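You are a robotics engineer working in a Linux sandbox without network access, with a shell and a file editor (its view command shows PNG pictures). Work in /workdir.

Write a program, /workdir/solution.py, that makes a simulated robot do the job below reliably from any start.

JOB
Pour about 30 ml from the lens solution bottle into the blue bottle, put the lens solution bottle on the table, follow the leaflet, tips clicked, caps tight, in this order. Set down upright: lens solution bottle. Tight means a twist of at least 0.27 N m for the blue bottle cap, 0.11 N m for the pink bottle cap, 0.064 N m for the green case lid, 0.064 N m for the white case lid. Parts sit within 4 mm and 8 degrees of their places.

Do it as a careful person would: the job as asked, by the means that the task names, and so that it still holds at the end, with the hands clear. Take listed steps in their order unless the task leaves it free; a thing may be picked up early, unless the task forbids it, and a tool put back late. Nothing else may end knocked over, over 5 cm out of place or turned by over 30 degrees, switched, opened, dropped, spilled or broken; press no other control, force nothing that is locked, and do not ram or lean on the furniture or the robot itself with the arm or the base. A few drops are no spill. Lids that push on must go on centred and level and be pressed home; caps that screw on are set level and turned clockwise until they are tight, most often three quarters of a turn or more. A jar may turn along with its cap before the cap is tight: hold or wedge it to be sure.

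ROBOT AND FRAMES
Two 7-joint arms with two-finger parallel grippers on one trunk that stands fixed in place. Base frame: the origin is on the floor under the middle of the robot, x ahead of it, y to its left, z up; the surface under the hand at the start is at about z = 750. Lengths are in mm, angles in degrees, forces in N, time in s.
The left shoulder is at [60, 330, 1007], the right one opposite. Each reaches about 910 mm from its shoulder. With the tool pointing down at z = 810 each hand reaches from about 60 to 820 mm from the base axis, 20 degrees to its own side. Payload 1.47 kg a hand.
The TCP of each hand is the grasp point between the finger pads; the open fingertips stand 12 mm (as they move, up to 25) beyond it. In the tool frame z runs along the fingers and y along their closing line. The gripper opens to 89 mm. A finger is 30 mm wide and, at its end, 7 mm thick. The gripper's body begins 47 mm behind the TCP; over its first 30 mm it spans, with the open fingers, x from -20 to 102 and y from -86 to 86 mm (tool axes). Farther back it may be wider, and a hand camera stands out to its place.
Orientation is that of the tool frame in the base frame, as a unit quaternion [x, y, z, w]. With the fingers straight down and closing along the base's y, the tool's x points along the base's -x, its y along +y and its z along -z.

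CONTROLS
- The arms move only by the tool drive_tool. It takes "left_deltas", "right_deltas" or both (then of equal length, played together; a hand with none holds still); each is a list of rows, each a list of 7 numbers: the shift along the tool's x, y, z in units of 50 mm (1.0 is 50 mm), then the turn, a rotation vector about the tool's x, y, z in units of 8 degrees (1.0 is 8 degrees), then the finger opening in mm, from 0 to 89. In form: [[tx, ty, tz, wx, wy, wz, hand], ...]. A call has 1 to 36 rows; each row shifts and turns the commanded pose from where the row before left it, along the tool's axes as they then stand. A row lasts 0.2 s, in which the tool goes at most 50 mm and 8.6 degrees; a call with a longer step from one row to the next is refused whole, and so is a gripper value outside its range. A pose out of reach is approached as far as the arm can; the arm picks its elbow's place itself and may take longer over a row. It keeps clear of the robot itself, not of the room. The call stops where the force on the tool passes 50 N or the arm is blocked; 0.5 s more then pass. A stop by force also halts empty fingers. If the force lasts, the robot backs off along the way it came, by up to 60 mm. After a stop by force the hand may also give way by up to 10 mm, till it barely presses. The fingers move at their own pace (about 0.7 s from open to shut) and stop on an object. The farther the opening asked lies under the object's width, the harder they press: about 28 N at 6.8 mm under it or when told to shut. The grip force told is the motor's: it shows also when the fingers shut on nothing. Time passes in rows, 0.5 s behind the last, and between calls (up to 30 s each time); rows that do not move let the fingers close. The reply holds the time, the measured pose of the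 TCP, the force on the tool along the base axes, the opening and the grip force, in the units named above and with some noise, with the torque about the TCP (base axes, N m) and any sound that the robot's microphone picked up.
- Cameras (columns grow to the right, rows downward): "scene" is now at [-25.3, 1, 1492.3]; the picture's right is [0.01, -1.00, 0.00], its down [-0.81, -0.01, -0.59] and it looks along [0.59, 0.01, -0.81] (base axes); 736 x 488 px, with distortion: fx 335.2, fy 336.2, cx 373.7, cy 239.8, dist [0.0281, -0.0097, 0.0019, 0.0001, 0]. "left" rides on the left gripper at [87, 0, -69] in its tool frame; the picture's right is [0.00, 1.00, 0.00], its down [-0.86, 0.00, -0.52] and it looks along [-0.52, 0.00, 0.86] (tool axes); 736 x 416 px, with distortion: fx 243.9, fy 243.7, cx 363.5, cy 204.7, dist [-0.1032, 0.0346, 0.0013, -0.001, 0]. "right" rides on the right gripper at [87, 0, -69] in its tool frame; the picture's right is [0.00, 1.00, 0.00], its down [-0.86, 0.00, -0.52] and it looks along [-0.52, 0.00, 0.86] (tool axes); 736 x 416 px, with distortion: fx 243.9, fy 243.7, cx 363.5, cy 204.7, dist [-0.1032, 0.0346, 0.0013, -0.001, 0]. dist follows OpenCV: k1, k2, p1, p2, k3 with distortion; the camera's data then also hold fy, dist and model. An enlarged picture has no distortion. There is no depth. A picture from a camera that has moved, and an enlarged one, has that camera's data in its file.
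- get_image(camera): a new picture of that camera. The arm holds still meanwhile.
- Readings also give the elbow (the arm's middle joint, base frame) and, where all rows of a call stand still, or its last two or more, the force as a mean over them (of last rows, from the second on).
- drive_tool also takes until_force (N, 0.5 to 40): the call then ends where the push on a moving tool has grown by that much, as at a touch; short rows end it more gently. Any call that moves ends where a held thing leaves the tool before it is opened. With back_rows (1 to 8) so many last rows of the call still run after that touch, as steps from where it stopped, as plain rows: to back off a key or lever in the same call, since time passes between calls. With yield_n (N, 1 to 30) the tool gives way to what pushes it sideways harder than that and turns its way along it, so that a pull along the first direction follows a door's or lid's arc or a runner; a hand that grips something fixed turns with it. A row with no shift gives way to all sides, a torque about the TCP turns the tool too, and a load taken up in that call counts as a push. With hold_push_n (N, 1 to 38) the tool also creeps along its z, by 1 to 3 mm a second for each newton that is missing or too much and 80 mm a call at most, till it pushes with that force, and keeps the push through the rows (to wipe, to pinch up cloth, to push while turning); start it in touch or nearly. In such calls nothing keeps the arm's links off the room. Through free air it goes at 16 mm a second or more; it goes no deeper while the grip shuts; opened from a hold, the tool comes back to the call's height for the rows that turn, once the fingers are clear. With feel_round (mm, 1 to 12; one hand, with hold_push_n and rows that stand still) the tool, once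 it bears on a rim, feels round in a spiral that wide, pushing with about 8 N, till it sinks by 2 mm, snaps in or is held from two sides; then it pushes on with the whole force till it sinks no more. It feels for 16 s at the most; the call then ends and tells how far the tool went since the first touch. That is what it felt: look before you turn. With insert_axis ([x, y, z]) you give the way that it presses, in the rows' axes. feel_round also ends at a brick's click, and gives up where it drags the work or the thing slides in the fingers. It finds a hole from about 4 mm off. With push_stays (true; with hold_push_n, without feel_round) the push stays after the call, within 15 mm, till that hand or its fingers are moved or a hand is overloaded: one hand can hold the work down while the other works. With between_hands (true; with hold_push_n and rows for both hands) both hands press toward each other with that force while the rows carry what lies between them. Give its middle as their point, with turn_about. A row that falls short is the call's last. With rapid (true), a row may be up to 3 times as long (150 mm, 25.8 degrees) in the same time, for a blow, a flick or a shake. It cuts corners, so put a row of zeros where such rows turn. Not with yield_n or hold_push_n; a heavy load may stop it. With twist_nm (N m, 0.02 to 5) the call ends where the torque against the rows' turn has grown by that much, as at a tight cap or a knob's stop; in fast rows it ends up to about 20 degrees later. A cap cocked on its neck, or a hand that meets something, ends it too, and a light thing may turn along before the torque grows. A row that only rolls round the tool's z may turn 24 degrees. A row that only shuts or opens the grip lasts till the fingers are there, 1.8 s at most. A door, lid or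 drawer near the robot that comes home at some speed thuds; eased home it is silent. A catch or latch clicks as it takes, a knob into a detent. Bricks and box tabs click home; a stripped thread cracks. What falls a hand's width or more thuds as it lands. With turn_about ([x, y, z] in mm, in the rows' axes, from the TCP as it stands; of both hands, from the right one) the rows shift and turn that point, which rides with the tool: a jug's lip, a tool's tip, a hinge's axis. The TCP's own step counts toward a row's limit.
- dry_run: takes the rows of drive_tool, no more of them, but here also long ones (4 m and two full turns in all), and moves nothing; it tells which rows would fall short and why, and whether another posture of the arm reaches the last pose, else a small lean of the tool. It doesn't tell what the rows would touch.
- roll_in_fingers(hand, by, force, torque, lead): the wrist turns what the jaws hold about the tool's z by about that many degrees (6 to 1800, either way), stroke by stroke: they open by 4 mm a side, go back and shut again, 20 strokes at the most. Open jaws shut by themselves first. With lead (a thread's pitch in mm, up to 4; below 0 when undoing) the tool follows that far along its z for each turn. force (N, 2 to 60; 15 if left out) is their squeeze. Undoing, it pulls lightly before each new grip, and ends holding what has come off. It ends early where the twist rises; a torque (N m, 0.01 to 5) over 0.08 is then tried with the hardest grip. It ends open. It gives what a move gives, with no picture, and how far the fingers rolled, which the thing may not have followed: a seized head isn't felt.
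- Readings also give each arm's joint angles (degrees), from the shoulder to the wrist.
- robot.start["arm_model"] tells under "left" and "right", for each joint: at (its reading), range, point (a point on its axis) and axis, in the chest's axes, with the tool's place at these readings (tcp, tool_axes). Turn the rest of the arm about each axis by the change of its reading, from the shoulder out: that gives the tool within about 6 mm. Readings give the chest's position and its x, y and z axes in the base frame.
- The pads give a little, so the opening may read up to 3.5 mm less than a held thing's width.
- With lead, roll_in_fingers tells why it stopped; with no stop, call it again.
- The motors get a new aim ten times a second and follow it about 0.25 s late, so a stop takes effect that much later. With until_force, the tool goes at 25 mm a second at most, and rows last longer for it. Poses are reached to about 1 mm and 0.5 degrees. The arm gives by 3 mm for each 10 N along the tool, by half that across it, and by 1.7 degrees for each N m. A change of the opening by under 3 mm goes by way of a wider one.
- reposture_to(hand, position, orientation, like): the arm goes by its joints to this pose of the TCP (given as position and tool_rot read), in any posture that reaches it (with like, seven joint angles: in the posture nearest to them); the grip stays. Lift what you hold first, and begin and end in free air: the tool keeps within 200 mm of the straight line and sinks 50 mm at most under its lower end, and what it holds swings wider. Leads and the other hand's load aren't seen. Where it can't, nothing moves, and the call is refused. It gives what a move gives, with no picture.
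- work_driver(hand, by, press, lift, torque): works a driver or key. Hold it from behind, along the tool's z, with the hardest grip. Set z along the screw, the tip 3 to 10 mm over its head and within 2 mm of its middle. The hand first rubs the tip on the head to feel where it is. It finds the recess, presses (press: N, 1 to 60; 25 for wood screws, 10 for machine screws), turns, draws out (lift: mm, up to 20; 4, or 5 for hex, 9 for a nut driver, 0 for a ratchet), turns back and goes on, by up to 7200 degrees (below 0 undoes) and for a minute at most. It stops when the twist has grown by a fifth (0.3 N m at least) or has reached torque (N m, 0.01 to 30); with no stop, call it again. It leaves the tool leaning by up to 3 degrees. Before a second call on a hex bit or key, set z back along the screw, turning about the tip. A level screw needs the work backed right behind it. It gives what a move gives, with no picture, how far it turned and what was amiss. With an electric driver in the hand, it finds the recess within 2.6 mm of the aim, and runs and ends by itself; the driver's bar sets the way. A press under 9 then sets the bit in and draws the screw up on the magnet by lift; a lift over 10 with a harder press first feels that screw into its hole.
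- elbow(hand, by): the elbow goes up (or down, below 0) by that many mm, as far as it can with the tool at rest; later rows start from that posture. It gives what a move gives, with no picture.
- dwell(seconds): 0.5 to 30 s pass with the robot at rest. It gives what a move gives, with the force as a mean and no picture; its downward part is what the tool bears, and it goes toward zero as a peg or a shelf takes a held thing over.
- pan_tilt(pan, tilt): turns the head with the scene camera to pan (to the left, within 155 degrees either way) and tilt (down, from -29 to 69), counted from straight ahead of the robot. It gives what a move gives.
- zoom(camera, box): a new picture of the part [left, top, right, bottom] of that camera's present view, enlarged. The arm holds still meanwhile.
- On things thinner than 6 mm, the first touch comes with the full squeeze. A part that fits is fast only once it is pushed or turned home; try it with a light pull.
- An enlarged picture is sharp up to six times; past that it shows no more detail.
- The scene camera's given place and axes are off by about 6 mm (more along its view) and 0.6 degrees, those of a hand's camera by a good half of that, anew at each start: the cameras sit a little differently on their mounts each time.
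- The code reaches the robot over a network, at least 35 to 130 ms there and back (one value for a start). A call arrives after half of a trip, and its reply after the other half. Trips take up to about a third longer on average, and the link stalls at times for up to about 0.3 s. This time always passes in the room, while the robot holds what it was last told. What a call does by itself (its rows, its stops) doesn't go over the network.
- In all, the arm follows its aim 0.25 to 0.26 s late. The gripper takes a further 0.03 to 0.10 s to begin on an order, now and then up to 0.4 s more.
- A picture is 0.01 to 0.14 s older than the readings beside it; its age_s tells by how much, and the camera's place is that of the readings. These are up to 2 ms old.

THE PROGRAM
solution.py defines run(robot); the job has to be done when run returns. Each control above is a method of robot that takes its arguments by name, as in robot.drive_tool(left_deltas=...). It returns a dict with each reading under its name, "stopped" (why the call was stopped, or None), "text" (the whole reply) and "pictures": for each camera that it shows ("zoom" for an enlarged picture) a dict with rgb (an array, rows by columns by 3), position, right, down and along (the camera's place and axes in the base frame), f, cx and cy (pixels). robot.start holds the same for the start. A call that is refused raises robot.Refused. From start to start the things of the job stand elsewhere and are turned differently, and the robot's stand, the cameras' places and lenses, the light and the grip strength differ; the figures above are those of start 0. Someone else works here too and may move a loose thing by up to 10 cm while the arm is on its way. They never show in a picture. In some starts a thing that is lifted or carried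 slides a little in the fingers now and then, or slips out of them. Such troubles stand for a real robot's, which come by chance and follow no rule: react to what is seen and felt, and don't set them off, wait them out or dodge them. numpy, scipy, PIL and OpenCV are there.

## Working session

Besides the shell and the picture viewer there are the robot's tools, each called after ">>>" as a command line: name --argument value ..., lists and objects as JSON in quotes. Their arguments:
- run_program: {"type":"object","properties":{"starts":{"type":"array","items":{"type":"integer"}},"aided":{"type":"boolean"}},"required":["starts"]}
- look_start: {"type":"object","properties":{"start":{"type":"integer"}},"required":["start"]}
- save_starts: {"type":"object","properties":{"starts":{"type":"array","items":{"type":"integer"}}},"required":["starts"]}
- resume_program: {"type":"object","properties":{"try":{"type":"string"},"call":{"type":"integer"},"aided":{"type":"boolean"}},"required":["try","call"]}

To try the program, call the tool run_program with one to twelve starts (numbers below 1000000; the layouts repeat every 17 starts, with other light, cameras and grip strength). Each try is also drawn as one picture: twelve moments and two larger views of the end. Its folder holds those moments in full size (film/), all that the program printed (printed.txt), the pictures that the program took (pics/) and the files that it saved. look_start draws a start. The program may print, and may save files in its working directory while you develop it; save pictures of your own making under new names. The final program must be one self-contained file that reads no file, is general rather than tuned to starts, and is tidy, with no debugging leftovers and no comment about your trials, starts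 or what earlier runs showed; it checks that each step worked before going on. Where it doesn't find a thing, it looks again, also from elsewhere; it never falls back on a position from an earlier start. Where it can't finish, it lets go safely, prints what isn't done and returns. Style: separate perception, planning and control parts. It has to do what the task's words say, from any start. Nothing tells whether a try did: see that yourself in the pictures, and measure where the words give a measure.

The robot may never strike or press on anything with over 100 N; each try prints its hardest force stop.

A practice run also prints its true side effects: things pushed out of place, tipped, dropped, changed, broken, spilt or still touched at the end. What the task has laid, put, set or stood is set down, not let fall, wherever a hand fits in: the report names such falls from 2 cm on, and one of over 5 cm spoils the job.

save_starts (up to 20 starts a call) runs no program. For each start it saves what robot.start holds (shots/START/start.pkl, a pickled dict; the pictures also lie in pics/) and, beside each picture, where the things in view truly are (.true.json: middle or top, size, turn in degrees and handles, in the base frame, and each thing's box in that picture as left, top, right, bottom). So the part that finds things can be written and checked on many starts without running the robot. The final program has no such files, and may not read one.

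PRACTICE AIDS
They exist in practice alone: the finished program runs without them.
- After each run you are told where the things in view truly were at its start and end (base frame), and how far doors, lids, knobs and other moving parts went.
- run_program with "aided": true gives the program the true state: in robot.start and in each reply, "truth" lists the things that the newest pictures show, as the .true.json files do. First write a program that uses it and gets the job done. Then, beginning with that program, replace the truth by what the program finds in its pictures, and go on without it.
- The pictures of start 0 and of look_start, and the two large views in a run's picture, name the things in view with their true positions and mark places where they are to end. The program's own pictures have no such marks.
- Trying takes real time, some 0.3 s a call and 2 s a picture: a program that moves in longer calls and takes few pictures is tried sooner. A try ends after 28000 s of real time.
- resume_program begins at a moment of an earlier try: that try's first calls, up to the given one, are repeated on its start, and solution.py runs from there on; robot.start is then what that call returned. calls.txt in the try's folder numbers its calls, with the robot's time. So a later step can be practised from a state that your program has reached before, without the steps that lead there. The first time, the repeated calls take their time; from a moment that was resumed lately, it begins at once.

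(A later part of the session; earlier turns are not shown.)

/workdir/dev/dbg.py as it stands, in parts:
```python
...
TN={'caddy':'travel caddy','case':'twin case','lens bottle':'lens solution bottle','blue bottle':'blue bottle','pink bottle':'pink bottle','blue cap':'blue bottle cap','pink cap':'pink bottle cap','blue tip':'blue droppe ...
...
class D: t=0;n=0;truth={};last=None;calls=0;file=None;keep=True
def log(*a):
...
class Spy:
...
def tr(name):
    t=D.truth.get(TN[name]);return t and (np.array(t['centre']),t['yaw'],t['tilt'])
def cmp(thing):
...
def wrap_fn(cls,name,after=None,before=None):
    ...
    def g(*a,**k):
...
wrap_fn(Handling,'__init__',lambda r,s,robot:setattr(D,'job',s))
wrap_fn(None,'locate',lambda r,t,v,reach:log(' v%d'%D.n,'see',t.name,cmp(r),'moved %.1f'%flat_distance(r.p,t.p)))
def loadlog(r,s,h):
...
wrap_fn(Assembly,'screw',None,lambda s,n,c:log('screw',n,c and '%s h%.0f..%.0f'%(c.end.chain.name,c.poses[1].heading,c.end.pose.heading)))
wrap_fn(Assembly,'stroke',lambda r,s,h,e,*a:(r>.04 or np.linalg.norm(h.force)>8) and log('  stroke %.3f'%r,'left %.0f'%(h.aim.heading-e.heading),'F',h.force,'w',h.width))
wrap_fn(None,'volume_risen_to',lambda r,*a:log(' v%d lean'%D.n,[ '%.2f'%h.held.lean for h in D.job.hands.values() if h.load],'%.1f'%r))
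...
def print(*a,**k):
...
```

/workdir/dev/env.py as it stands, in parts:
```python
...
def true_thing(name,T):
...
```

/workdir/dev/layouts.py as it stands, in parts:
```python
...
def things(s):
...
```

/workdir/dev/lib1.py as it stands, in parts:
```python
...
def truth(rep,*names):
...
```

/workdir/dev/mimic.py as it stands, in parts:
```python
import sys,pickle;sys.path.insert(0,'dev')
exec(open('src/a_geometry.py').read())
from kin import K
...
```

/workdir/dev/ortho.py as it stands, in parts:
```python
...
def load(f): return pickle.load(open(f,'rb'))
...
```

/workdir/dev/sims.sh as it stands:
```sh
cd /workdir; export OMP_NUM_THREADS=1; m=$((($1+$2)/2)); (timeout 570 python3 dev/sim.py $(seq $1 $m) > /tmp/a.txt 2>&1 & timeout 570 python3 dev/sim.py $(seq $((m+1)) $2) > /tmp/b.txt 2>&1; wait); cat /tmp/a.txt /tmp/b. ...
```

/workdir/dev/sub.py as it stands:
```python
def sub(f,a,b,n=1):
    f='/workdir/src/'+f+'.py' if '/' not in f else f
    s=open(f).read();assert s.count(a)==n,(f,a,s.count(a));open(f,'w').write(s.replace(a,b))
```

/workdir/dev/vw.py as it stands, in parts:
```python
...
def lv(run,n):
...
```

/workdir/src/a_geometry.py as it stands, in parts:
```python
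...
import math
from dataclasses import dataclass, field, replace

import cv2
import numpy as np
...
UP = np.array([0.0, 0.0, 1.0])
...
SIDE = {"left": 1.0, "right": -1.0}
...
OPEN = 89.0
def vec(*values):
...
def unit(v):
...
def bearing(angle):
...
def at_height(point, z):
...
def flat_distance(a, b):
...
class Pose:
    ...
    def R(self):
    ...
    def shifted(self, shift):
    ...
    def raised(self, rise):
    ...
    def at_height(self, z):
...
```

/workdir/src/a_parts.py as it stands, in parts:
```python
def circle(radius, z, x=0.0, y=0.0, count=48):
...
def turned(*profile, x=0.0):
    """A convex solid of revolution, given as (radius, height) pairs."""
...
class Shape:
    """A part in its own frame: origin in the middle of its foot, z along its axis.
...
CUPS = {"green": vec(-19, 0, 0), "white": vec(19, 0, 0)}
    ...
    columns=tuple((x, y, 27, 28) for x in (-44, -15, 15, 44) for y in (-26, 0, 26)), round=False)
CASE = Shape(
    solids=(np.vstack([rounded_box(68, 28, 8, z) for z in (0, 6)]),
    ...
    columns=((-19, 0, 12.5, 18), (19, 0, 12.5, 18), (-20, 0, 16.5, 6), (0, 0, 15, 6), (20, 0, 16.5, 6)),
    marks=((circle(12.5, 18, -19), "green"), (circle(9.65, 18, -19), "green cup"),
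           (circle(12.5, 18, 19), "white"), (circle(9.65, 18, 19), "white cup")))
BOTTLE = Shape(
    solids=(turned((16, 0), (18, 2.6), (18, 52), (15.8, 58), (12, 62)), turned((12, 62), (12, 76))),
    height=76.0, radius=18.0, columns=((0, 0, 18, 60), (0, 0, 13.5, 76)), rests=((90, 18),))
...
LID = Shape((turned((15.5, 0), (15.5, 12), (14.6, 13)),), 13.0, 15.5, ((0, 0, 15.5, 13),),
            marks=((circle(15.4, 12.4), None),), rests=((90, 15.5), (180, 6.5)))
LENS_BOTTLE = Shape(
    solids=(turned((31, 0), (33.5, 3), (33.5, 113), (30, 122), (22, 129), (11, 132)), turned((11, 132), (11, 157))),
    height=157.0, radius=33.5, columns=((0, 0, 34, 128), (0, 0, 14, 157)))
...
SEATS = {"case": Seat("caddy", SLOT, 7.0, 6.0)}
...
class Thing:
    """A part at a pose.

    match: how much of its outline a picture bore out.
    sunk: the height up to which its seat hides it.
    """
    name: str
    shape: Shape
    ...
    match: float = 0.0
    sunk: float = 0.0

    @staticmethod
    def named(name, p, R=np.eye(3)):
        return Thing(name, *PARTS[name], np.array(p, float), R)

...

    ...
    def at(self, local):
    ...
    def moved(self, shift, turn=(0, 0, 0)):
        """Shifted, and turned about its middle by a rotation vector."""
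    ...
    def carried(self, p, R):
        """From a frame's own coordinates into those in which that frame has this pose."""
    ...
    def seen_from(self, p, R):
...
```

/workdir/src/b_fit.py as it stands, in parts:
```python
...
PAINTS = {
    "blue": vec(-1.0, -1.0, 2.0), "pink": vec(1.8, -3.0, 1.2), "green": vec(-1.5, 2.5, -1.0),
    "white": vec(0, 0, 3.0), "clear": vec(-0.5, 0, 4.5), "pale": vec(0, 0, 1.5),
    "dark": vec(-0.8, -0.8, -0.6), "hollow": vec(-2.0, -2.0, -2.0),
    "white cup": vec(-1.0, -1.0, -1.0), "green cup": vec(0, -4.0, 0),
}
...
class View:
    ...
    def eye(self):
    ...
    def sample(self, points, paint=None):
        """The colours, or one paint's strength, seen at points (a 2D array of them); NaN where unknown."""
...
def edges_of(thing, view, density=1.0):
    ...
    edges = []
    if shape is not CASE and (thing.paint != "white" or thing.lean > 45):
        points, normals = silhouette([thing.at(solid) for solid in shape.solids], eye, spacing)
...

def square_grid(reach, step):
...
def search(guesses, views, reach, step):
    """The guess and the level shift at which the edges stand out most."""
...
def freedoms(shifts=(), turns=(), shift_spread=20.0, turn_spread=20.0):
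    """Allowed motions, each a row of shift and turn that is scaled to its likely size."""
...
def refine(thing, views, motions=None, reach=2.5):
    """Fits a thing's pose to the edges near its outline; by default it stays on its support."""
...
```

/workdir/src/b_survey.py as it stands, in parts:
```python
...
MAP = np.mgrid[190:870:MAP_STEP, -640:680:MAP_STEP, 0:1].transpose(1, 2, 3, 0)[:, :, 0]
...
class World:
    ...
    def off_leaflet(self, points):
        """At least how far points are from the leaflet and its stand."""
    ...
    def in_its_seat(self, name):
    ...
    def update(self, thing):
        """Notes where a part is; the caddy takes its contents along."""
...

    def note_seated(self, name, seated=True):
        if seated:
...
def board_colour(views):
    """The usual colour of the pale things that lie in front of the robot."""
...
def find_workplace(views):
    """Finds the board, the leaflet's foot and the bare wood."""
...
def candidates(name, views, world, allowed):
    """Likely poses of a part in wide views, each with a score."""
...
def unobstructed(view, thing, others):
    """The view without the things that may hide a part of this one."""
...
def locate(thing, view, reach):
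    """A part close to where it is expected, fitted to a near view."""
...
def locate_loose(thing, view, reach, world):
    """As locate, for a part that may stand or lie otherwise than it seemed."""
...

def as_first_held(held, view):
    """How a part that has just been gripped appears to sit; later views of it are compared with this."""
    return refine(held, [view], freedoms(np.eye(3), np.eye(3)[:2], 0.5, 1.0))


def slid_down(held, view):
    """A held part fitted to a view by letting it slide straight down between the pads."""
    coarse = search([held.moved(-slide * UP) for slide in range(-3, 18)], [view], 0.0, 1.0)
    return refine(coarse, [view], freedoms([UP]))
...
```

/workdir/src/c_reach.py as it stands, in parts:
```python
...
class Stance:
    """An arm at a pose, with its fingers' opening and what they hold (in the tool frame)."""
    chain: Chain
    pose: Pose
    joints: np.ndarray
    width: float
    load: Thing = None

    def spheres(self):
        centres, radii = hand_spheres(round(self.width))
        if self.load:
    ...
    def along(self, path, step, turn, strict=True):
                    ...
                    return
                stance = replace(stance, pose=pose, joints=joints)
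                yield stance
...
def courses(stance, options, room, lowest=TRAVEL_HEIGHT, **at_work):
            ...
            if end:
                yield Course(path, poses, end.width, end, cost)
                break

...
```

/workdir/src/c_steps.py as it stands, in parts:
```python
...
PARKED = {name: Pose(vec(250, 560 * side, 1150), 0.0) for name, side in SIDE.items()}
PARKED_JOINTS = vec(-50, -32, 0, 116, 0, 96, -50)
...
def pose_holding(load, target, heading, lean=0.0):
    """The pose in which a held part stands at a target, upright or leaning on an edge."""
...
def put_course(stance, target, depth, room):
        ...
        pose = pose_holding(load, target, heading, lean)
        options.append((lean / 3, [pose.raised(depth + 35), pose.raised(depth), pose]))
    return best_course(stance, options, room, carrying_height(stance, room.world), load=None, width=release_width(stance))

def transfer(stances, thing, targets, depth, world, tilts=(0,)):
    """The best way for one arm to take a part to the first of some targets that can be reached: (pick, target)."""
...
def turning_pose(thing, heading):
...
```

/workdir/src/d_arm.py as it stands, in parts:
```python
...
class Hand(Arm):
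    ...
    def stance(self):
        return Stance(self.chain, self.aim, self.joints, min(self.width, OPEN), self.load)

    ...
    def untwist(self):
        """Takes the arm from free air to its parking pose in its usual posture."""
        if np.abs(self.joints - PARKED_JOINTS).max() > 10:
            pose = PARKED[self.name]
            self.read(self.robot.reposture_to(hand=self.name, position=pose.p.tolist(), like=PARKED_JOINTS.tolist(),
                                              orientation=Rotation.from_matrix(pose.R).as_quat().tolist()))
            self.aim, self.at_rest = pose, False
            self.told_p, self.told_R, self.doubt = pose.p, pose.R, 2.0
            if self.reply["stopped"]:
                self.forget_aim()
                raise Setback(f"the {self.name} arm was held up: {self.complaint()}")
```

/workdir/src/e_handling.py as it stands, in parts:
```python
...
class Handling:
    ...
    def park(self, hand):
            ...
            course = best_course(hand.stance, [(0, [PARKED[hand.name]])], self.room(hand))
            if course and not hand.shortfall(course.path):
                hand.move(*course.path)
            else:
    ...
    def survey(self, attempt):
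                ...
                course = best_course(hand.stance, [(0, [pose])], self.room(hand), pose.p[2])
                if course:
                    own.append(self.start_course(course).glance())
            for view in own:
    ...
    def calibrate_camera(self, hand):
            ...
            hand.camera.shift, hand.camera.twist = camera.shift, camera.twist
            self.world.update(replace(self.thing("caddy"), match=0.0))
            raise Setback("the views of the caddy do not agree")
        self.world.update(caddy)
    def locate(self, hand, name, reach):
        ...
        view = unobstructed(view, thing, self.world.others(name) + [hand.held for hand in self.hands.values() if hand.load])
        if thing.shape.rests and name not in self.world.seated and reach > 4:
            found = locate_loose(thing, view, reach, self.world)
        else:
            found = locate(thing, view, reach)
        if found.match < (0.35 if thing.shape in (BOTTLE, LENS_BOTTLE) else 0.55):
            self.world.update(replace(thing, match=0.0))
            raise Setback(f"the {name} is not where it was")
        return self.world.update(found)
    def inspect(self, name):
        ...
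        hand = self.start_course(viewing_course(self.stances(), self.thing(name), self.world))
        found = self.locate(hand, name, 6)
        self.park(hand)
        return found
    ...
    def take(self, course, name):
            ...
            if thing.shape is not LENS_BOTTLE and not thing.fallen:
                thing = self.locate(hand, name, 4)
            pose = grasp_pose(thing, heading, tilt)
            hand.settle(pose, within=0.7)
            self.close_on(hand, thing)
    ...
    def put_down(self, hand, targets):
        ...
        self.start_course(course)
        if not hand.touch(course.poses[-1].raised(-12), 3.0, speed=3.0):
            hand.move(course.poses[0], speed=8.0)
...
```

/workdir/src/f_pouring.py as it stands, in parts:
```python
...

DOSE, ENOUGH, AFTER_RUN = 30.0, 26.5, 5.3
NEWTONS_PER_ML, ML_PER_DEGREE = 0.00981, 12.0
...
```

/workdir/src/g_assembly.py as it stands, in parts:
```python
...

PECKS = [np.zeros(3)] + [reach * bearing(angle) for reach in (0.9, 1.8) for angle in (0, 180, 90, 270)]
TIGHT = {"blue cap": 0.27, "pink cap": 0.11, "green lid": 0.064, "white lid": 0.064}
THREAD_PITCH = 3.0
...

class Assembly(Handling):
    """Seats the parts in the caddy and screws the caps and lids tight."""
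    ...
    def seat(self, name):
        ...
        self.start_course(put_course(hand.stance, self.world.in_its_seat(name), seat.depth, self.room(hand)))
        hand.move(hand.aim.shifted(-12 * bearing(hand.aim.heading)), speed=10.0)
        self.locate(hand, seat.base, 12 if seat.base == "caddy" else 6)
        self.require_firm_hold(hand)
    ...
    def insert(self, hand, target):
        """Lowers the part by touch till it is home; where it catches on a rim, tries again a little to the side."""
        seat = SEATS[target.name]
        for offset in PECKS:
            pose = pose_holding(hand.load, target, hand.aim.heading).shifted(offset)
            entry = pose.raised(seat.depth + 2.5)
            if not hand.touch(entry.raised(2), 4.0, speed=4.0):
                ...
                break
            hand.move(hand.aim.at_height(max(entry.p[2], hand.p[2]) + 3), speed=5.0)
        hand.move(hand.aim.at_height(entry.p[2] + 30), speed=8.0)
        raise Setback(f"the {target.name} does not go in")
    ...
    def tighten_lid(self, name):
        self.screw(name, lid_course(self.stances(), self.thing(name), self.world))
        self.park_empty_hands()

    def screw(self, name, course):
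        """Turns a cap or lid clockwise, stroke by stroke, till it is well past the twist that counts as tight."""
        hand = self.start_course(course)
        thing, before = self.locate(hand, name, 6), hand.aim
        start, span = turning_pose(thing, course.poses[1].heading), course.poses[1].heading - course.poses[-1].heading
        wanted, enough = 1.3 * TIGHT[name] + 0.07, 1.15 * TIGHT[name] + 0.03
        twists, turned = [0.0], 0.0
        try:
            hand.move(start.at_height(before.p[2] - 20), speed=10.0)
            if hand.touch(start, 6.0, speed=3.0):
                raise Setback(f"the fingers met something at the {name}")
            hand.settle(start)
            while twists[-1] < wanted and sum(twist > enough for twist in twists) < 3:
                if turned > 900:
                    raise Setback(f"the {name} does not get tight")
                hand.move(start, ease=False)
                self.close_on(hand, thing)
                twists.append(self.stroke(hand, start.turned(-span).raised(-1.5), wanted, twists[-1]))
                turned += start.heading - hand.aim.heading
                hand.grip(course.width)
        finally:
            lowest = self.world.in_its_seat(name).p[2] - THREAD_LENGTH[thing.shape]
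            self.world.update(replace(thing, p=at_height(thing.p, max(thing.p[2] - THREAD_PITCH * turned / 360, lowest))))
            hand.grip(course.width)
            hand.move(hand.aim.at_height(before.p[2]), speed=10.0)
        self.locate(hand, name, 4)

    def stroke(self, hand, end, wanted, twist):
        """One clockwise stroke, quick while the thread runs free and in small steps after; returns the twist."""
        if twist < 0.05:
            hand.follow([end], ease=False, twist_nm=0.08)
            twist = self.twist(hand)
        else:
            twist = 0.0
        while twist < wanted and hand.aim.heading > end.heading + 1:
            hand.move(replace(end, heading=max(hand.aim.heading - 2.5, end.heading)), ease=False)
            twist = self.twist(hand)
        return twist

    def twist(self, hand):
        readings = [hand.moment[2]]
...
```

```bash
cd /workdir && cat > dev/t17.py <<'E'
exec(open('/workdir/dev/vw.py').read().split("if __name__")[0])
import re
def faces(lid,view,slides):
    c=view.sample(lid.at(square_grid(12,.6)+13*UP)-slides[:,None,None]*UP);c=c/(c.mean(-1,keepdims=True)+.05)
    c=np.nan_to_num(c-np.nanmean(c,1,keepdims=True));return unit(c.reshape(len(slides),-1))
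for d in sorted(glob.glob('/workdir/runs/034*')):
    run=d.split('/')[-1];ref=None;o=[];last=0;cnt=0
    for l in open(d+'/log.txt'):
        m=re.search(r'v(\d+) see (\w+ lid)',l)
        if m: last=int(m[1])
        if '  grip' in l: ref=last+1;look=None;cnt=0
        m=re.search(r'v(\d+) load (\w+ lid)',l)
        if not m: continue
        if look is None:
            v=lv(run,ref);p,R=v.pk['tcp'],v.pk['R'];h=as_first_held(v.load.carried(p,R),v);look=h.seen_from(p,R);F=faces(h,v,np.zeros(1))[0];t=v.T[TN[h.name]];z0=t['centre'][2]-p[2];o.append('\n  %s %.2f'%(h.name[0],h.match))
        cnt+=1
        if cnt>(2 if look.name[0]=='g' else 4): continue
        v=lv(run,m[1]);p,R=v.pk['tcp'],v.pk['R'];g=look.carried(p,R);t=v.T[TN[g.name]]
        f=refine(search([g.moved(-s*UP) for s in range(-3,8)],[v],0.,1.),[v],freedoms([UP]))
        S=np.arange(-6,12,.25);c=faces(g,v,S)@F
        o.append('| %s e%.2f %.1f n%.2f %.1f (%.1f)'%(m[1],f.match,g.p[2]-f.p[2],c.max(),S[c.argmax()],z0-(t['centre'][2]-p[2])))
    print(run,*o)
E
python3 dev/t17.py
```

```text
034_start0 
  g 0.97 | 111 e1.00 -0.1 n0.82 0.0 (-0.2) | 112 e0.85 -0.1 n0.82 0.0 (-0.2) 
  w 0.72 | 124 e0.71 -0.3 n0.99 0.0 (-0.6) 
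  w 0.79 | 132 e0.90 -0.1 n0.99 0.0 (0.0) 
  w 0.66 | 146 e0.51 -0.1 n0.98 0.0 (0.0) | 147 e0.61 -0.1 n0.98 0.0 (0.5)
034_start1 
  g 0.99 | 125 e0.96 -0.1 n0.67 0.0 (-0.5) | 126 e0.82 -0.4 n0.58 -0.5 (-0.3) 
  w 0.75 | 135 e0.49 -0.5 n0.98 0.0 (-0.4) | 139 e0.49 -0.5 n0.98 0.0 (-0.4) 
  w 0.74 | 145 e0.52 1.8 n0.97 0.5 (0.3) | 149 e0.54 1.8 n0.97 0.5 (0.2) | 154 e1.00 0.1 n0.97 0.5 (0.3) | 159 e1.00 0.1 n0.97 0.5 (0.4)
034_start10
034_start11 
  g 0.96 | 111 e0.98 -0.1 n0.65 0.0 (1.0) 
  w 0.84 | 119 e0.55 -0.1 n0.99 0.0 (1.0) | 123 e0.52 -0.1 n0.99 0.0 (1.0) | 127 e0.72 -0.2 n0.98 0.0 (0.8) | 131 e0.85 -0.3 n0.98 0.0 (0.7)
034_start2 
  g 1.00 | 116 e1.00 -0.1 n0.78 -0.2 (-1.1) | 117 e0.86 -0.2 n0.77 -0.2 (-0.7) 
  w 0.84 | 129 e0.91 -0.3 n0.98 0.0 (-0.1)
034_start3 
  g 0.99 | 124 e1.00 0.1 n0.68 0.0 (-0.1) 
  w 0.79 | 132 e0.47 -0.7 n0.99 0.0 (-0.9) | 135 e0.50 -0.6 n0.99 0.0 (-0.5) | 139 e1.00 -0.2 n0.99 0.0 (-0.6) | 142 e0.98 -0.2 n0.99 0.0 (0.0)
034_start4 
  g 0.95 | 111 e0.99 -0.1 n0.74 0.0 (0.3) | 112 e0.88 -0.2 n0.74 0.0 (0.2) 
  w 0.83 | 122 e0.49 -0.3 n0.98 0.0 (0.1) | 126 e0.49 -0.3 n0.98 0.0 (0.1) 
  w 0.71 | 132 e0.46 1.1 n0.98 0.0 (-0.6) | 135 e0.46 1.2 n0.98 0.0 (-0.7) | 139 e0.06 -1.1 n0.02 -6.0 (-49.8) | 143 e0.07 -1.0 n0.02 -6.0 (-49.4)
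034_start5 
  g 0.93 | 128 e1.00 -0.3 n0.67 -0.2 (0.0) | 129 e0.83 -0.3 n0.68 -0.2 (-0.3) 
  w 0.63 | 139 e0.74 -0.1 n0.82 0.0 (0.3) | 143 e0.75 -0.1 n0.82 0.0 (0.6) | 147 e0.82 -1.6 n0.78 -1.2 (-0.9) | 151 e0.98 -1.9 n0.77 -1.2 (-0.6)
034_start6 
  g 1.00 | 123 e1.00 -0.3 n0.78 0.0 (-0.5) 
  w 0.75 | 131 e0.58 -0.3 n0.96 0.0 (-0.1) | 135 e0.55 -0.3 n0.96 0.0 (0.4) | 139 e0.61 -0.2 n0.93 0.0 (0.3) | 144 e0.62 -0.2 n0.93 0.0 (0.0)
034_start7 
  g 0.98 | 121 e1.00 -0.1 n0.60 0.0 (0.2) | 122 e0.85 -0.3 n0.70 0.0 (1.0) 
  g 0.98 | 140 e1.00 -0.0 n0.68 0.0 (0.0) 
  w 0.71 | 148 e0.44 -0.1 n0.97 0.0 (-0.1) | 152 e0.47 -0.0 n0.97 0.0 (-0.1) 
  w 0.74 | 158 e0.65 -0.1 n0.99 0.0 (-0.6) | 162 e0.64 0.2 n0.99 0.0 (0.1) | 166 e0.59 0.3 n0.99 0.0 (0.1) | 170 e0.60 0.3 n0.99 0.0 (0.0)
034_start8 
  g 0.98 | 135 e1.00 -0.5 n0.90 0.0 (0.3) | 136 e0.87 -0.2 n0.92 0.0 (0.6) 
  w 0.89 | 149 e0.77 0.0 n0.99 0.0 (-0.1)
034_start9 
  g 0.97 | 111 e1.00 -0.0 n0.78 0.0 (-0.6) 
  w 0.68 | 119 e0.93 -0.0 n0.99 0.0 (0.0) | 120 e0.92 0.1 n0.99 0.0 (-0.2) | 121 e0.88 0.1 n0.99 0.0 (-0.2) | 122 e0.92 0.1 n0.99 0.0 (-0.6) 
  w 0.69 | 138 e0.84 -0.1 n0.98 0.0 (-0.3)
```

```bash
cd /workdir && cat > /tmp/e1.py <<'E'
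exec(open('/workdir/dev/sub.py').read())
# white lid pattern
sub('a_parts','''    sunk: the height up to which its seat hides it.
''','''    sunk: the height up to which its seat hides it.
    pattern: the print on its top, where that serves to follow it.
''')
sub('a_parts','''    sunk: float = 0.0

''','''    sunk: float = 0.0
    pattern: np.ndarray = None

''')
sub('b_survey','''def as_first_held(held, view):
    """How a part that has just been gripped appears to sit; later views of it are compared with this."""
    return refine(held, [view], freedoms(np.eye(3), np.eye(3)[:2], 0.5, 1.0))


def slid_down(held, view):
    """A held part fitted to a view by letting it slide straight down between the pads."""
    coarse''','''def locate_by_cup(case, colour, view, reach):
    """The case, shifted so that one of its cups is just where a near view shows it."""
    cup = Thing("cup", CUP_RIMS[colour], colour, case.at(CUPS[colour]))
    found = locate(cup, view, reach)
    return replace(case.moved(found.p - cup.p), match=found.match)


def top_patterns(thing, view, slides):
    """The tints seen on a part's top if it lay lower by each of some lengths, as unit vectors."""
    colours = view.sample(thing.at(square_grid(12, 0.6) + thing.shape.height * UP) - slides[:, None, None] * UP)
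    tints = np.ma.masked_invalid(colours / (colours.mean(axis=-1, keepdims=True) + 0.05))
    return unit((tints - tints.mean(axis=1, keepdims=True)).filled(0.0).reshape(len(slides), -1))


def as_first_held(held, view):
    """How a part that has just been gripped appears to sit; later views of it are compared with this."""
    held = refine(held, [view], freedoms(np.eye(3), np.eye(3)[:2], 0.5, 1.0))
    if held.paint == "white" and not held.fallen:
        return replace(held, match=1.0, pattern=top_patterns(held, view, np.zeros(1))[0])
    return held


def slid_down(held, view):
    """A held part fitted to a view by letting it slide straight down between the pads."""
    if held.pattern is not None:
        slides = np.arange(-8.0, 10.0, 0.25)
        scores = top_patterns(held, view, slides) @ held.pattern
        return replace(held.moved(-slides[scores.argmax()] * UP), match=scores.max())
    coarse''')
sub('a_parts','''CASE = Shape(''','''CUP_RIMS = {colour: Shape((), 18.0, 12.5, (), marks=((circle(12.5, 18), colour), (circle(9.65, 18), f"{colour} cup")))
            for colour in CUPS}
CASE = Shape(''')
sub('a_parts','''    marks=((circle(12.5, 18, -19), "green"), (circle(9.65, 18, -19), "green cup"),
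           (circle(12.5, 18, 19), "white"), (circle(9.65, 18, 19), "white cup")))''','''    marks=tuple((loop + CUPS[colour], paint) for colour, cup in CUP_RIMS.items() for loop, paint in cup.marks))''')
sub('b_fit','''    if shape is not CASE and (thing.paint''','''    if shape.solids and shape is not CASE and (thing.paint''')
sub('e_handling','''        if thing.shape.rests and name not in self.world.seated and reach > 4:
            found = locate_loose(thing, view, reach, self.world)
        else:
            found = locate(thing, view, reach)
        if found.match < (0.35 if thing.shape in (BOTTLE, LENS_BOTTLE) else 0.55):
            self.world.update(replace(thing, match=0.0))
''','''        if thing.shape is CASE and hand.load and hand.load.shape is LID:
            found = locate_by_cup(thing, hand.load.paint, view, reach)
        elif thing.shape.rests and name not in self.world.seated and reach > 4:
            found = locate_loose(thing, view, reach, self.world)
        else:
            found = locate(thing, view, reach)
        if found.match < (0.35 if thing.shape in (BOTTLE, LENS_BOTTLE) else 0.55):
            self.world.doubt(name)
''')
sub('b_survey','''    def note_seated(self''','''    def doubt(self, name):
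        """Notes that a part was not seen at its place; if it was seated, the caddy may have gone."""
        for doubted in {name, "caddy" if name in self.seated else name}:
            self.things[doubted] = replace(self.things[doubted], match=0.0)

    def note_seated(self''')
sub('e_handling','''            self.world.update(replace(self.thing("caddy"), match=0.0))
''','''            self.world.doubt("caddy")
''')
sub('e_handling','''        found = self.locate(hand, name, 6)
''','''        found = self.locate(hand, name, 12 if name == "caddy" else 6)
''')
sub('e_handling','course.poses[-1].raised(-12), 3.0','course.poses[-1].raised(-25), 3.0')
# the robot's own verdict on a course
sub('c_reach','''    """An arm at a pose, with its fingers' opening and what they hold (in the tool frame)."""
''','''    """An arm at a pose, with its fingers' opening and what they hold (in the tool frame).

    shortfall: where the arm really stands so, a function that asks the robot what speaks against a path.
    """
''')
sub('c_reach','''    load: Thing = None

    def spheres''','''    load: Thing = None
    shortfall: Callable = None

    def spheres''')
sub('a_geometry','''from dataclasses import dataclass, field, replace
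''','''from dataclasses import dataclass, field, replace
from typing import Callable
''')
sub('c_reach','stance = replace(stance, pose=pose, joints=joints)','stance = replace(stance, pose=pose, joints=joints, shortfall=None)')
sub('c_reach','''            if end:
                yield Course''','''            if end and not (stance.shortfall and stance.shortfall(path + poses[1:])):
                yield Course''')
sub('d_arm','min(self.width, OPEN), self.load)','min(self.width, OPEN), self.load, self.shortfall)')
sub('e_handling','''            if course and not hand.shortfall(course.path):
                hand.move(*course.path)''','''            if course:
                hand.move(*course.path)''')
sub('d_arm','''        """Takes the arm from free air to its parking pose in its usual posture."""
        if np.abs(self.joints - PARKED_JOINTS).max() > 10:
            pose = PARKED[self.name]
            self.read(self.robot.reposture_to(hand=self.name, position=pose.p.tolist(), like=PARKED_JOINTS.tolist(),
                                              orientation=Rotation.from_matrix(pose.R).as_quat().tolist()))
            self.aim, self.at_rest = pose, False
            self.told_p, self.told_R, self.doubt = pose.p, pose.R, 2.0
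            if self.reply["stopped"]:
                self.forget_aim()
                raise Setback(f"the {self.name} arm was held up: {self.complaint()}")
''','''        """Takes the arm from free air to its parking pose in its usual posture, if the robot finds a way."""
        if np.abs(self.joints - PARKED_JOINTS).max() < 10:
            return
        pose = PARKED[self.name]
        try:
            self.read(self.robot.reposture_to(hand=self.name, position=pose.p.tolist(), like=PARKED_JOINTS.tolist(),
                                              orientation=Rotation.from_matrix(pose.R).as_quat().tolist()))
        except self.robot.Refused:
            return
        self.aim, self.at_rest = pose, False
        self.told_p, self.told_R, self.doubt = pose.p, pose.R, 2.0
        if self.reply["stopped"]:
            self.forget_aim()
            raise Setback(f"the {self.name} arm was held up: {self.complaint()}")
''')
# insertion
sub('c_steps','[pose.raised(depth + 35), pose.raised(depth), pose]','[pose.raised(depth + (50 if depth else 35)), pose.raised(depth), pose]')
sub('c_steps','''def transfer(''','''def likely_opening(misses):
    """The offset at which a seat's opening most likely lies, given those at which a part has met its rim."""
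    grid = square_grid(2.7, 0.3)
    chances = np.exp(-np.sum(grid ** 2, axis=1) / 1.5)
    for miss in misses:
        chances *= np.where(np.linalg.norm((grid - miss)[:, :2], axis=1) < 0.6, 0.15, 1.0)
    return grid[np.argmax((distance.cdist(grid, grid) < 0.7) @ chances)]


def transfer(''')
sub('g_assembly','''PECKS = [np.zeros(3)] + [reach * bearing(angle) for reach in (0.9, 1.8) for angle in (0, 180, 90, 270)]
''','''TRIES_AT_A_SEAT = 16
''')
sub('g_assembly','''        hand.move(hand.aim.shifted(-12 * bearing(hand.aim.heading)), speed=10.0)
''','')
sub('g_assembly','''        seat = SEATS[target.name]
        for offset in PECKS:
            pose = pose_holding(hand.load, target, hand.aim.heading).shifted(offset)
''','''        seat, misses = SEATS[target.name], []
        for _ in range(TRIES_AT_A_SEAT):
            pose = pose_holding(hand.load, target, hand.aim.heading).shifted(likely_opening(misses))
''')
sub('g_assembly','''                break
            hand.move(hand.aim.at_height(max''','''                break
            misses.append(hand.held.p - target.p)
            hand.move(hand.aim.at_height(max''')
# tightening
sub('g_assembly','''        self.screw(name, lid_course(self.stances(), self.thing(name), self.world))
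        self.park_empty_hands()
''','''        """The caddy holds the case; the push on the lid keeps the caddy from turning, or nearly so."""
        self.screw(name, lid_course(self.stances(), self.thing(name), self.world))
        self.park_empty_hands()
        self.inspect("caddy")
''')
sub('g_assembly','start.turned(-span).raised(-1.5), wanted','start.turned(-span).raised(-2.5), wanted')
sub('g_assembly','''        self.locate(hand, name, 4)

    def stroke''','''        self.locate(hand, name, 8)

    def stroke''')
sub('g_assembly','''        """One clockwise stroke, quick while the thread runs free and in small steps after; returns the twist."""
        if twist < 0.05:
            hand.follow([end], ease=False, twist_nm=0.08)
            twist = self.twist(hand)
        else:
            twist = 0.0
        while twist < wanted and hand.aim.heading > end.heading + 1:
            hand.move(replace(end, heading=max(hand.aim.heading - 2.5, end.heading)), ease=False)
''','''        """One clockwise stroke under a light push, in small steps once the thread bites; returns the twist."""
        if twist < 0.05:
            hand.follow([hand.aim.at_height(end.p[2]), end], turn=3.0, ease=False, twist_nm=0.08)
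            twist = self.twist(hand)
        else:
            twist = 0.0
        deeper = 0.0
        while twist < wanted and hand.aim.heading > end.heading + 1:
            hand.move(replace(end.raised(-deeper), heading=max(hand.aim.heading - 2.5, end.heading)), ease=False)
            deeper = min(deeper + 0.7 * (hand.force[2] < 4.0), 2.1)
''')
E
python3 /tmp/e1.py && cat > dev/t18.py <<'E'
exec(open('/workdir/dev/vw.py').read().split("if __name__")[0])
import re
for d in sorted(glob.glob('/workdir/runs/034*')):
    run=d.split('/')[-1];o=[]
    for l in open(d+'/log.txt'):
        m=re.search(r'v(\d+) see case',l)
        if not m: continue
        v=lv(run,m[1])
        if not v.load or v.load.shape is not LID: continue
        t=v.things['case'];c=v.load.paint;T=true_thing('case',v.T);w=unobstructed(v,t,[x for x in v.things.values() if x is not t])
        a=locate(t,w,6);b=locate_by_cup(t,c,w,6)
        o.append('%s %s%s m%.2f'%(c[0],(a.at(CUPS[c])-T.at(CUPS[c]))[:2].round(1),(b.at(CUPS[c])-T.at(CUPS[c]))[:2].round(1),b.match))
    print(run[4:],*o[:4])
E
python3 dev/t18.py
```

```text
start0 g [-0.4 -0.5][-0.4 -0.5] m0.92 w [  0.7 -22.2][-2.  -7.7] m0.15 w [ -2.4 -21.8][ -0.3 -21.8] m0.23 w [-0.1  0. ][-0.1  0. ] m0.95
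start1 g [-0.4  0.4][-0.5  0.3] m0.96 w [0.2 0.3][-6.7  0.9] m0.23 w [-0.  -0.1][-0.  -0.1] m0.99
start10
start11 g [ 0.  -0.1][ 0.  -0.1] m0.87 w [-0.4 -0.2][-0.4 -0.2] m0.96
start2 g [ 0.3 -0.5][ 0.3 -0.6] m0.96 w [0.1 0.3][0.1 0.3] m0.99
start3 g [0.3 0.1][ 0.3 -0. ] m0.95 w [-0.3  0.5][-0.3  0.5] m0.98
start4 g [-0.  -0.7][-0.  -0.7] m0.94 w [-0.6  1. ][-0.6  1. ] m0.98 w [0.1 0.2][0.1 0.2] m0.97
start5 g [-0.1 -0.5][-0.1 -0.5] m0.94 w [0.2 0.1][0.2 0.1] m0.97
start6 g [-0.3 -0.1][-0.3 -0. ] m0.92 w [-0.7 -0.3][-0.7 -0.3] m0.97
start7 g [ 0.3 -0.1][ 0.3 -0.1] m0.94 g [ 0.3 -0.1][ 0.3 -0.1] m0.96 w [0.4 0.2][0.4 0.2] m0.89 w [-0.1  0.7][-0.1  0.7] m0.98
start8 g [0.3 0.1][0.1 0. ] m0.95 w [0.6 0.3][0.7 0.3] m0.98
start9 g [ 0.2 -0.7][ 0.2 -0.7] m0.96 w [-0.2  0.8][-0.2  0.8] m0.96 w [-0.7  0.7][-0.7  0.7] m0.97
```

```bash
cd /workdir && sed -n '/STEP tighten the green/,/STEP tighten the white/p' runs/034_start0/log.txt | cut -c1-150 | grep -v "tip\|bottle cap" | head -50
```

```text
1025 c661 STEP tighten the green lid
1025 c661 screw green lid left h-30..-42
1034 c665  v114 see green lid m1.00 at [552.81 -35.05 796.85] err [-0.19 -0.05 -0.15] lean 0/0 moved 0.1
1038 c667   touch False short [ 0.89 -1.55  0.82] F [-0.1  0.5 -0.5]
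1140 c766   stroke 0.110 left 0 F [ 1.42 -2.4   2.62] w 30.8
1155 c784   stroke 0.183 left 0 F [ 1.71 -0.7   2.66] w 30.8
1160 c789  v115 see green lid m1.00 at [551.99 -34.92 794.45] err [-0.01  0.08  0.45] lean 0/0 moved 0.8
1168 c792 STEP seat the white lid
1168 c792 take white lid right h0 t0 cost 0.5
1173 c796  v116 see white lid m0.93 at [ 418.3 -409.   764.5] err [ 0.3 -0.   0.5] lean 0/0 moved 3.7
1176 c798   touch False short [-0.5   0.7   0.87] F [ 0.  -0.4 -0.5]
1177 c800  v117 see white lid m0.68 at [ 418.44 -408.31  764.5 ] err [0.44 0.69 0.5 ] lean 0/0 moved 0.7
1179 c802   grip 30.9 27.7 [ 0.06 -0.06  0.04]
1190 c810    MOVED pink bottle [485. -67. 800.] -> [482. -68. 801.] tilt 7
1190 c810  v119 see case m0.26 at [535.44 -43.47 787.85] err [  1.44 -14.47  -0.15] lean 0/0 yaw 23.7 moved 7.9
1190 c810    SETBACK in locate the case is not where it was
1190 c810 PRINT Could not seat the white lid at attempt 1: the case is not where it was
1217 c827 put_down white lid
1217 c828  v124 load white lid True m0.71/0.72 s-0.3 true [-0.51 -0.03 -1.1 ] lean 0/2 w 30.9
1224 c831   touch True short [ 0.35 -0.93 11.6 ] F [-0.4 -0.2  0.7]
1229 c835    MOVED pink bottle [482. -68. 801.] -> [485. -66. 800.] tilt 0
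1229 c835  v125 see white lid m0.96 at [509.96  63.08 764.5 ] err [-0.04  0.08  0.5 ] lean 0/0 moved 0.5
1238 c839 take white lid left h20 t0 cost 0.6
1244 c843  v126 see white lid m0.88 at [510.39  63.4  764.5 ] err [0.39 0.4  0.5 ] lean 0/0 moved 0.5
1247 c845   touch False short [-0.29 -0.9   0.47] F [-0.3 -0.4 -0.6]
1248 c847  v127 see white lid m0.80 at [509.87  62.65 764.5 ] err [-0.13 -0.35  0.5 ] lean 0/0 moved 0.9
1250 c848   grip 30.7 27.9 [0.23 0.1  0.12]
1258 c856    MOVED pink bottle [485. -66. 800.] -> [482. -68. 801.] tilt 7
1258 c856  v129 see case m0.19 at [532.09 -41.87 787.85] err [ -1.91 -12.87  -0.15] lean 0/0 yaw 27.3 moved 6.5
1258 c856    SETBACK in locate the case is not where it was
1258 c856 PRINT Could not seat the white lid at attempt 2: the case is not where it was
1267 c864 put_down white lid
1267 c865  v132 load white lid True m0.90/0.79 s-0.1 true [-0.19 -0.01 -1.5 ] lean 0/2 w 30.7
1275 c868   touch True short [-0.28  0.42 10.6 ] F [-0.9 -0.3  1.4]
1279 c872    MOVED pink bottle [482. -68. 801.] -> [484. -66. 800.] tilt 0
1279 c872  v133 see white lid m0.92 at [413.85  16.6  764.5 ] err [-0.15  0.6   0.5 ] lean 0/0 moved 0.2
1288 c876 take white lid left h30 t0 cost 0.6
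1294 c880  v134 see white lid m0.95 at [413.77  16.31 764.5 ] err [-0.23  0.31  0.5 ] lean 0/0 moved 0.3
1298 c882   touch False short [-0.97 -0.01 -0.13] F [-0.3  0.6 -0.2]
1299 c884  v135 see white lid m0.46 at [413.72  15.65 764.5 ] err [-0.28 -0.35  0.5 ] lean 0/0 moved 0.7
1299 c884    SETBACK in locate the white lid is not where it was
1301 c885 PRINT Could not seat the white lid at attempt 3: the white lid is not where it was
1364 c920 take white lid left h0 t0 cost 0.6
1375 c924  v142 see white lid m0.91 at [413.83  16.61 764.5 ] err [-0.17  0.61  0.5 ] lean 0/0 moved 0.2
1378 c926   touch False short [ 3.17  1.09 -0.53] F [-0.1 -1.2 -0.4]
1379 c928  v143 see white lid m0.69 at [414.61  16.76 764.5 ] err [0.61 0.76 0.5 ] lean 0/0 moved 0.8
1383 c932   grip 30.9 27.6 [-0.05 -0.2  -0.1 ]
1392 c940  v145 see case m0.96 at [533.59 -26.06 787.85] err [ 0.59  2.94 -0.15] lean 0/0 yaw 9.1 moved 2.1
1392 c941  v146 load white lid True m0.51/0.66 s-0.1 true [-1.31  0.4  -1.5 ] lean 0/1 w 30.9
1394 c942   touch False short [0.84 0.73 0.25] F [-0.7  0.3  0.1]
```

```bash
cd /workdir && python3 dev/vw.py 4 034_0:119:case 034_0:129:case 034_0:145:case 034_0:135:white_lid:fit 034_1:134:case 034_0:143:white_lid:fit 034_3:129:white_lid:fit 034_0:117:white_lid:fit
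```

```text
(no output)
```

View /workdir/pics/t.png

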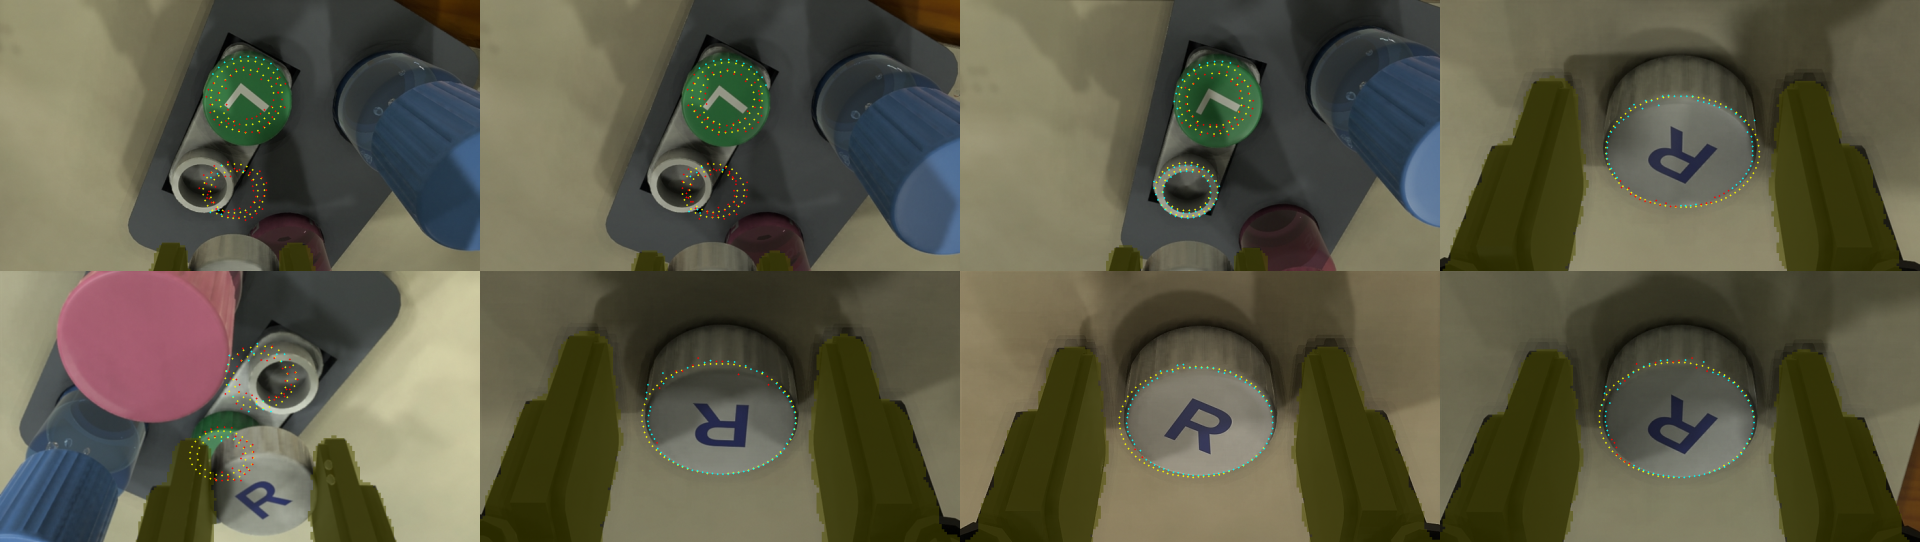

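```bash
cd /workdir && cat > dev/t19.py <<'E'
exec(open('/workdir/dev/vw.py').read().split("if __name__")[0])
import re
cases=[]
for d in sorted(glob.glob('/workdir/runs/034*')):
    run=d.split('/')[-1];k=0
    for l in open(d+'/log.txt'):
        if ' take ' in l: k=0
        m=re.search(r'v(\d+) see (white lid|case) m(\S+) at \[(.*?)\]',l)
        if not m: continue
        v=lv(run,m[1]);n=m[2];t=v.things.get(n);k+=1
        if not t or TN[n] not in v.T: continue
        c=np.array(v.T[TN[n]]['centre']);w=unobstructed(v,t,[x for x in v.things.values() if x is not t])
        if n=='case':
            if not v.load or v.load.name!='white lid' or float(m[3])<.5: continue
            T=true_thing('case',v.T);t=Thing('cup',CUP_RIMS['white'],'white',at_height(T.at(CUPS['white']),t.p[2]));c=t.p;kind='cup'
        else: kind='seated' if t.p[2]>780 else 'near' if v.pk['tcp'][2]<800 else 'far';t=replace(t,p=at_height(c,t.p[2]))
        cases.append((kind,w,t.moved(vec(1.2,-.8,0)),c))
for P in [(0,0,3),(-1,0,3.5),(-2,0,4),(-3,0,5),(-4,0,6),(-5,0,6)]:
    PAINTS['white']=vec(*P);R={}
    for kind,w,t,c in cases:
        w.channels={};f=locate(t,w,4);R.setdefault(kind,[]).append((f.match,flat_distance(f.p,c)))
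    print(P,*['%s n%d m%.2f/%.2f e%.2f/%.2f |'%(k,len(r),np.mean(r,0)[0],np.min(r,0)[0],np.mean(r,0)[1],np.max(r,0)[1]) for k,r in R.items()])
E
python3 dev/t19.py
```

```text
(0, 0, 3) far n24 m0.95/0.87 e0.43/0.83 | near n18 m0.72/0.49 e0.64/1.13 | cup n15 m0.97/0.89 e0.53/1.18 | seated n17 m0.95/0.88 e0.52/0.74 |
(-1, 0, 3.5) far n24 m0.95/0.85 e0.43/0.83 | near n18 m0.73/0.58 e0.68/1.13 | cup n15 m0.96/0.89 e0.52/1.18 | seated n17 m0.94/0.88 e0.52/0.74 |
(-2, 0, 4) far n24 m0.95/0.84 e0.44/0.83 | near n18 m0.74/0.65 e0.67/1.13 | cup n15 m0.96/0.88 e0.53/1.18 | seated n17 m0.94/0.87 e0.53/0.74 |
(-3, 0, 5) far n24 m0.96/0.86 e0.44/0.82 | near n18 m0.76/0.66 e0.66/1.12 | cup n15 m0.96/0.89 e0.53/1.18 | seated n17 m0.94/0.87 e0.53/0.75 |
(-4, 0, 6) far n24 m0.97/0.87 e0.44/0.82 | near n18 m0.79/0.69 e0.64/1.10 | cup n15 m0.96/0.89 e0.53/1.18 | seated n17 m0.95/0.85 e0.52/0.75 |
(-5, 0, 6) far n24 m0.96/0.85 e0.43/0.82 | near n18 m0.79/0.68 e0.63/1.10 | cup n15 m0.95/0.85 e0.52/1.19 | seated n17 m0.94/0.84 e0.53/0.78 |
```

```bash
cd /workdir && cat > dev/t20.py <<'E'
exec(open('/workdir/dev/vw.py').read().split("if __name__")[0])
import re
def first_survey(run):
    n=[int(re.search(r'v(\d+)',f)[1]) for f in sorted(glob.glob(f'/workdir/runs/{run}/v00[1-6].pk'))]
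    V=[lv(run,k) for k in n];V=[v for v in V if 'dist' in v.pk and np.any(v.pk['dist'])]
    for h in SIDE:
        own=[v for v in V if v.pk['hand']==h];c=board_colour(own)
        for v in own: v.camera.board_colour=c
    T={}
    for v in V: T.update(v.T)
    return V,T
if __name__=='__main__':
  for d in sorted(glob.glob('/workdir/runs/034*')):
    run=d.split('/')[-1];V,T=first_survey(run);W=find_workplace(V);o=[]
    allowed=W.on_table&(W.off_leaflet(MAP+W.table_height*UP)>10)
    for P in [(0,0,3),(-4,0,6)]:
        PAINTS['white']=vec(*P)
        for v in V: v.channels={}
        for n in('white lid','case'):
            c=sorted(candidates(n,V,W,allowed),key=lambda e:-e[0]);o.append(n[:4]+' '+' '.join('%.2f@%.0f'%(s,flat_distance(t.middle,T[TN[n]]['centre'])) for s,t in c[:2]).ljust(18))
    print(run[4:].ljust(8),*o,flush=True)
E
python3 dev/t20.py
```

```text
start0   whit 1.05@6 0.60@254    case 0.83@4             whit 1.09@6 0.70@254    case 0.85@4            
start1   whit 1.13@7 0.74@136    case 0.88@4             whit 1.14@7 0.78@136    case 0.90@3            
start10  whit 1.14@2 0.55@427    case 0.87@1             whit 1.14@2 0.63@699    case 0.90@1            
start11  whit 0.69@2 0.46@4      case 0.57@5             whit 0.72@2 0.54@2      case 0.58@5            
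start2   whit 1.16@3 0.73@67     case 0.88@1             whit 1.18@3 0.79@67     case 0.93@1            
start3   whit 1.09@3 0.48@120    case 0.87@2             whit 1.14@3 0.52@132    case 0.89@2            
start4   whit 0.85@1 0.46@325    case 0.84@5             whit 0.90@1 0.68@303    case 0.86@5            
start5   whit 0.70@6 0.61@6      case 0.64@4             whit 0.73@6 0.50@473    case 0.66@4            
start6   whit 1.15@2 0.68@141    case 0.85@3             whit 1.17@2 0.76@365    case 0.86@3            
start7   whit 1.05@5 0.68@144    case 0.85@4             whit 1.09@5 0.71@144    case 0.87@4            
start8   whit 1.00@1 0.59@606    case 0.86@1             whit 1.03@1 0.63@606    case 0.88@1            
start9   whit 0.75@10 0.53@8     case 0.64@8             whit 0.80@6 0.50@101    case 0.66@8            
```

```bash
cd /workdir && cat > /tmp/e2.py <<'E'
exec(open('/workdir/dev/sub.py').read())
sub('b_fit','"white": vec(0, 0, 3.0)','"white": vec(-2.0, 0, 4.0)')
s=open('/workdir/src/g_assembly.py').read()
a=s.index('    def screw(');b=s.index('    def twist(')
s=s[:a]+'''    def screw(self, name, course):
        """Turns a cap or lid clockwise, stroke by stroke, till it is well past the twist that counts as tight."""
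        hand = self.start_course(course)
        thing, before = self.locate(hand, name, 6), hand.aim
        start, span = turning_pose(thing, course.poses[1].heading), course.poses[1].heading - course.poses[-1].heading
        twists, turned = [0.0], 0.0
        try:
            hand.move(start.at_height(before.p[2] - 20), speed=10.0)
            if hand.touch(start, 6.0, speed=3.0):
                raise Setback(f"the fingers met something at the {name}")
            hand.settle(start)
            while not is_tight(name, twists):
                if turned > 900:
                    raise Setback(f"the {name} does not get tight")
                hand.move(start, ease=False)
                self.close_on(hand, thing)
                self.stroke(hand, name, start.turned(-span).raised(-2.5), twists)
                turned += start.heading - hand.aim.heading
                hand.grip(course.width)
        finally:
            lowest = self.world.in_its_seat(name).p[2] - THREAD_LENGTH[thing.shape]
            self.world.update(replace(thing, p=at_height(thing.p, max(thing.p[2] - THREAD_PITCH * turned / 360, lowest))))
            hand.grip(course.width)
            hand.move(hand.aim.at_height(before.p[2]), speed=10.0)
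        self.locate(hand, name, 8)

    def stroke(self, hand, name, end, twists):
        """One clockwise stroke under a light push, in small steps once the thread bites; notes the twists."""
        pushed, deeper = hand.aim.at_height(end.p[2]), 0.0
        if twists[-1] < 0.05:
            hand.follow([pushed, end], turn=3.0, ease=False, twist_nm=0.08)
            twists.append(self.twist(hand))
        else:
            hand.move(pushed, ease=False)
        while not is_tight(name, twists) and hand.aim.heading > end.heading + 1:
            deeper = min(deeper + 0.7 * (hand.force[2] < 5.0), 2.8)
            hand.move(replace(end.raised(-deeper), heading=max(hand.aim.heading - 2.5, end.heading)), ease=False)
            twists.append(self.twist(hand))

'''+s[b:]
s=s.replace('''class Assembly(''','''def is_tight(name, twists):
    """One twist far above what is asked will do, or several that are clearly above it."""
    return twists[-1] > 1.3 * TIGHT[name] + 0.07 or sum(twist > 1.15 * TIGHT[name] + 0.035 for twist in twists) >= 5


class Assembly(''')
open('/workdir/src/g_assembly.py','w').write(s)
sub('f_pouring','30.0, 26.5, 5.3','30.0, 26.5, 4.5')
sub('/workdir/dev/dbg.py',"""wrap_fn(Assembly,'stroke',lambda r,s,h,e,*a:(r>.04 or np.linalg.norm(h.force)>8) and log('  stroke %.3f'%r,""","""wrap_fn(Assembly,'stroke',lambda r,s,h,n,e,tw:(tw[-1]>.04 or np.linalg.norm(h.force)>10) and log('  stroke %.3f'%tw[-1],np.array(tw[-8:]),""")
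sub('/workdir/dev/dbg.py',"wrap_fn(None,'locate',","wrap_fn(Arm,'shortfall',lambda r,h,p:r and log('  veto',r[:120]))\nwrap_fn(None,'locate',")
sub('/workdir/dev/dbg.py',"t=D.truth.get(TN[name])","t=D.truth.get(TN.get(name))")
E
python3 /tmp/e2.py && dev/build.sh dbg && cat dev/build.sh && grep -h FILLED runs/034*/log.txt | awk '{printf "%s ",$4}'; dev/sims.sh 0 16 | cut -c1-230
```

```text
#!/bin/bash
# final: dev/build.sh ; with logging: dev/build.sh dbg
cd /workdir; if [ "$1" = dbg ]; then cat src/*.py dev/dbg.py > solution.py; else cat src/*.py > solution.py; fi; python3 -m pyflakes solution.py 2>/dev/null | head; python3 -c "import ast;ast.parse(open('solution.py').read())"
27.3 30.4 32.2 27.8 27.8 30.4 28.6 28.6 28.2 32.6 27.8 27.8 bash: dev/sims.sh: Permission denied
```

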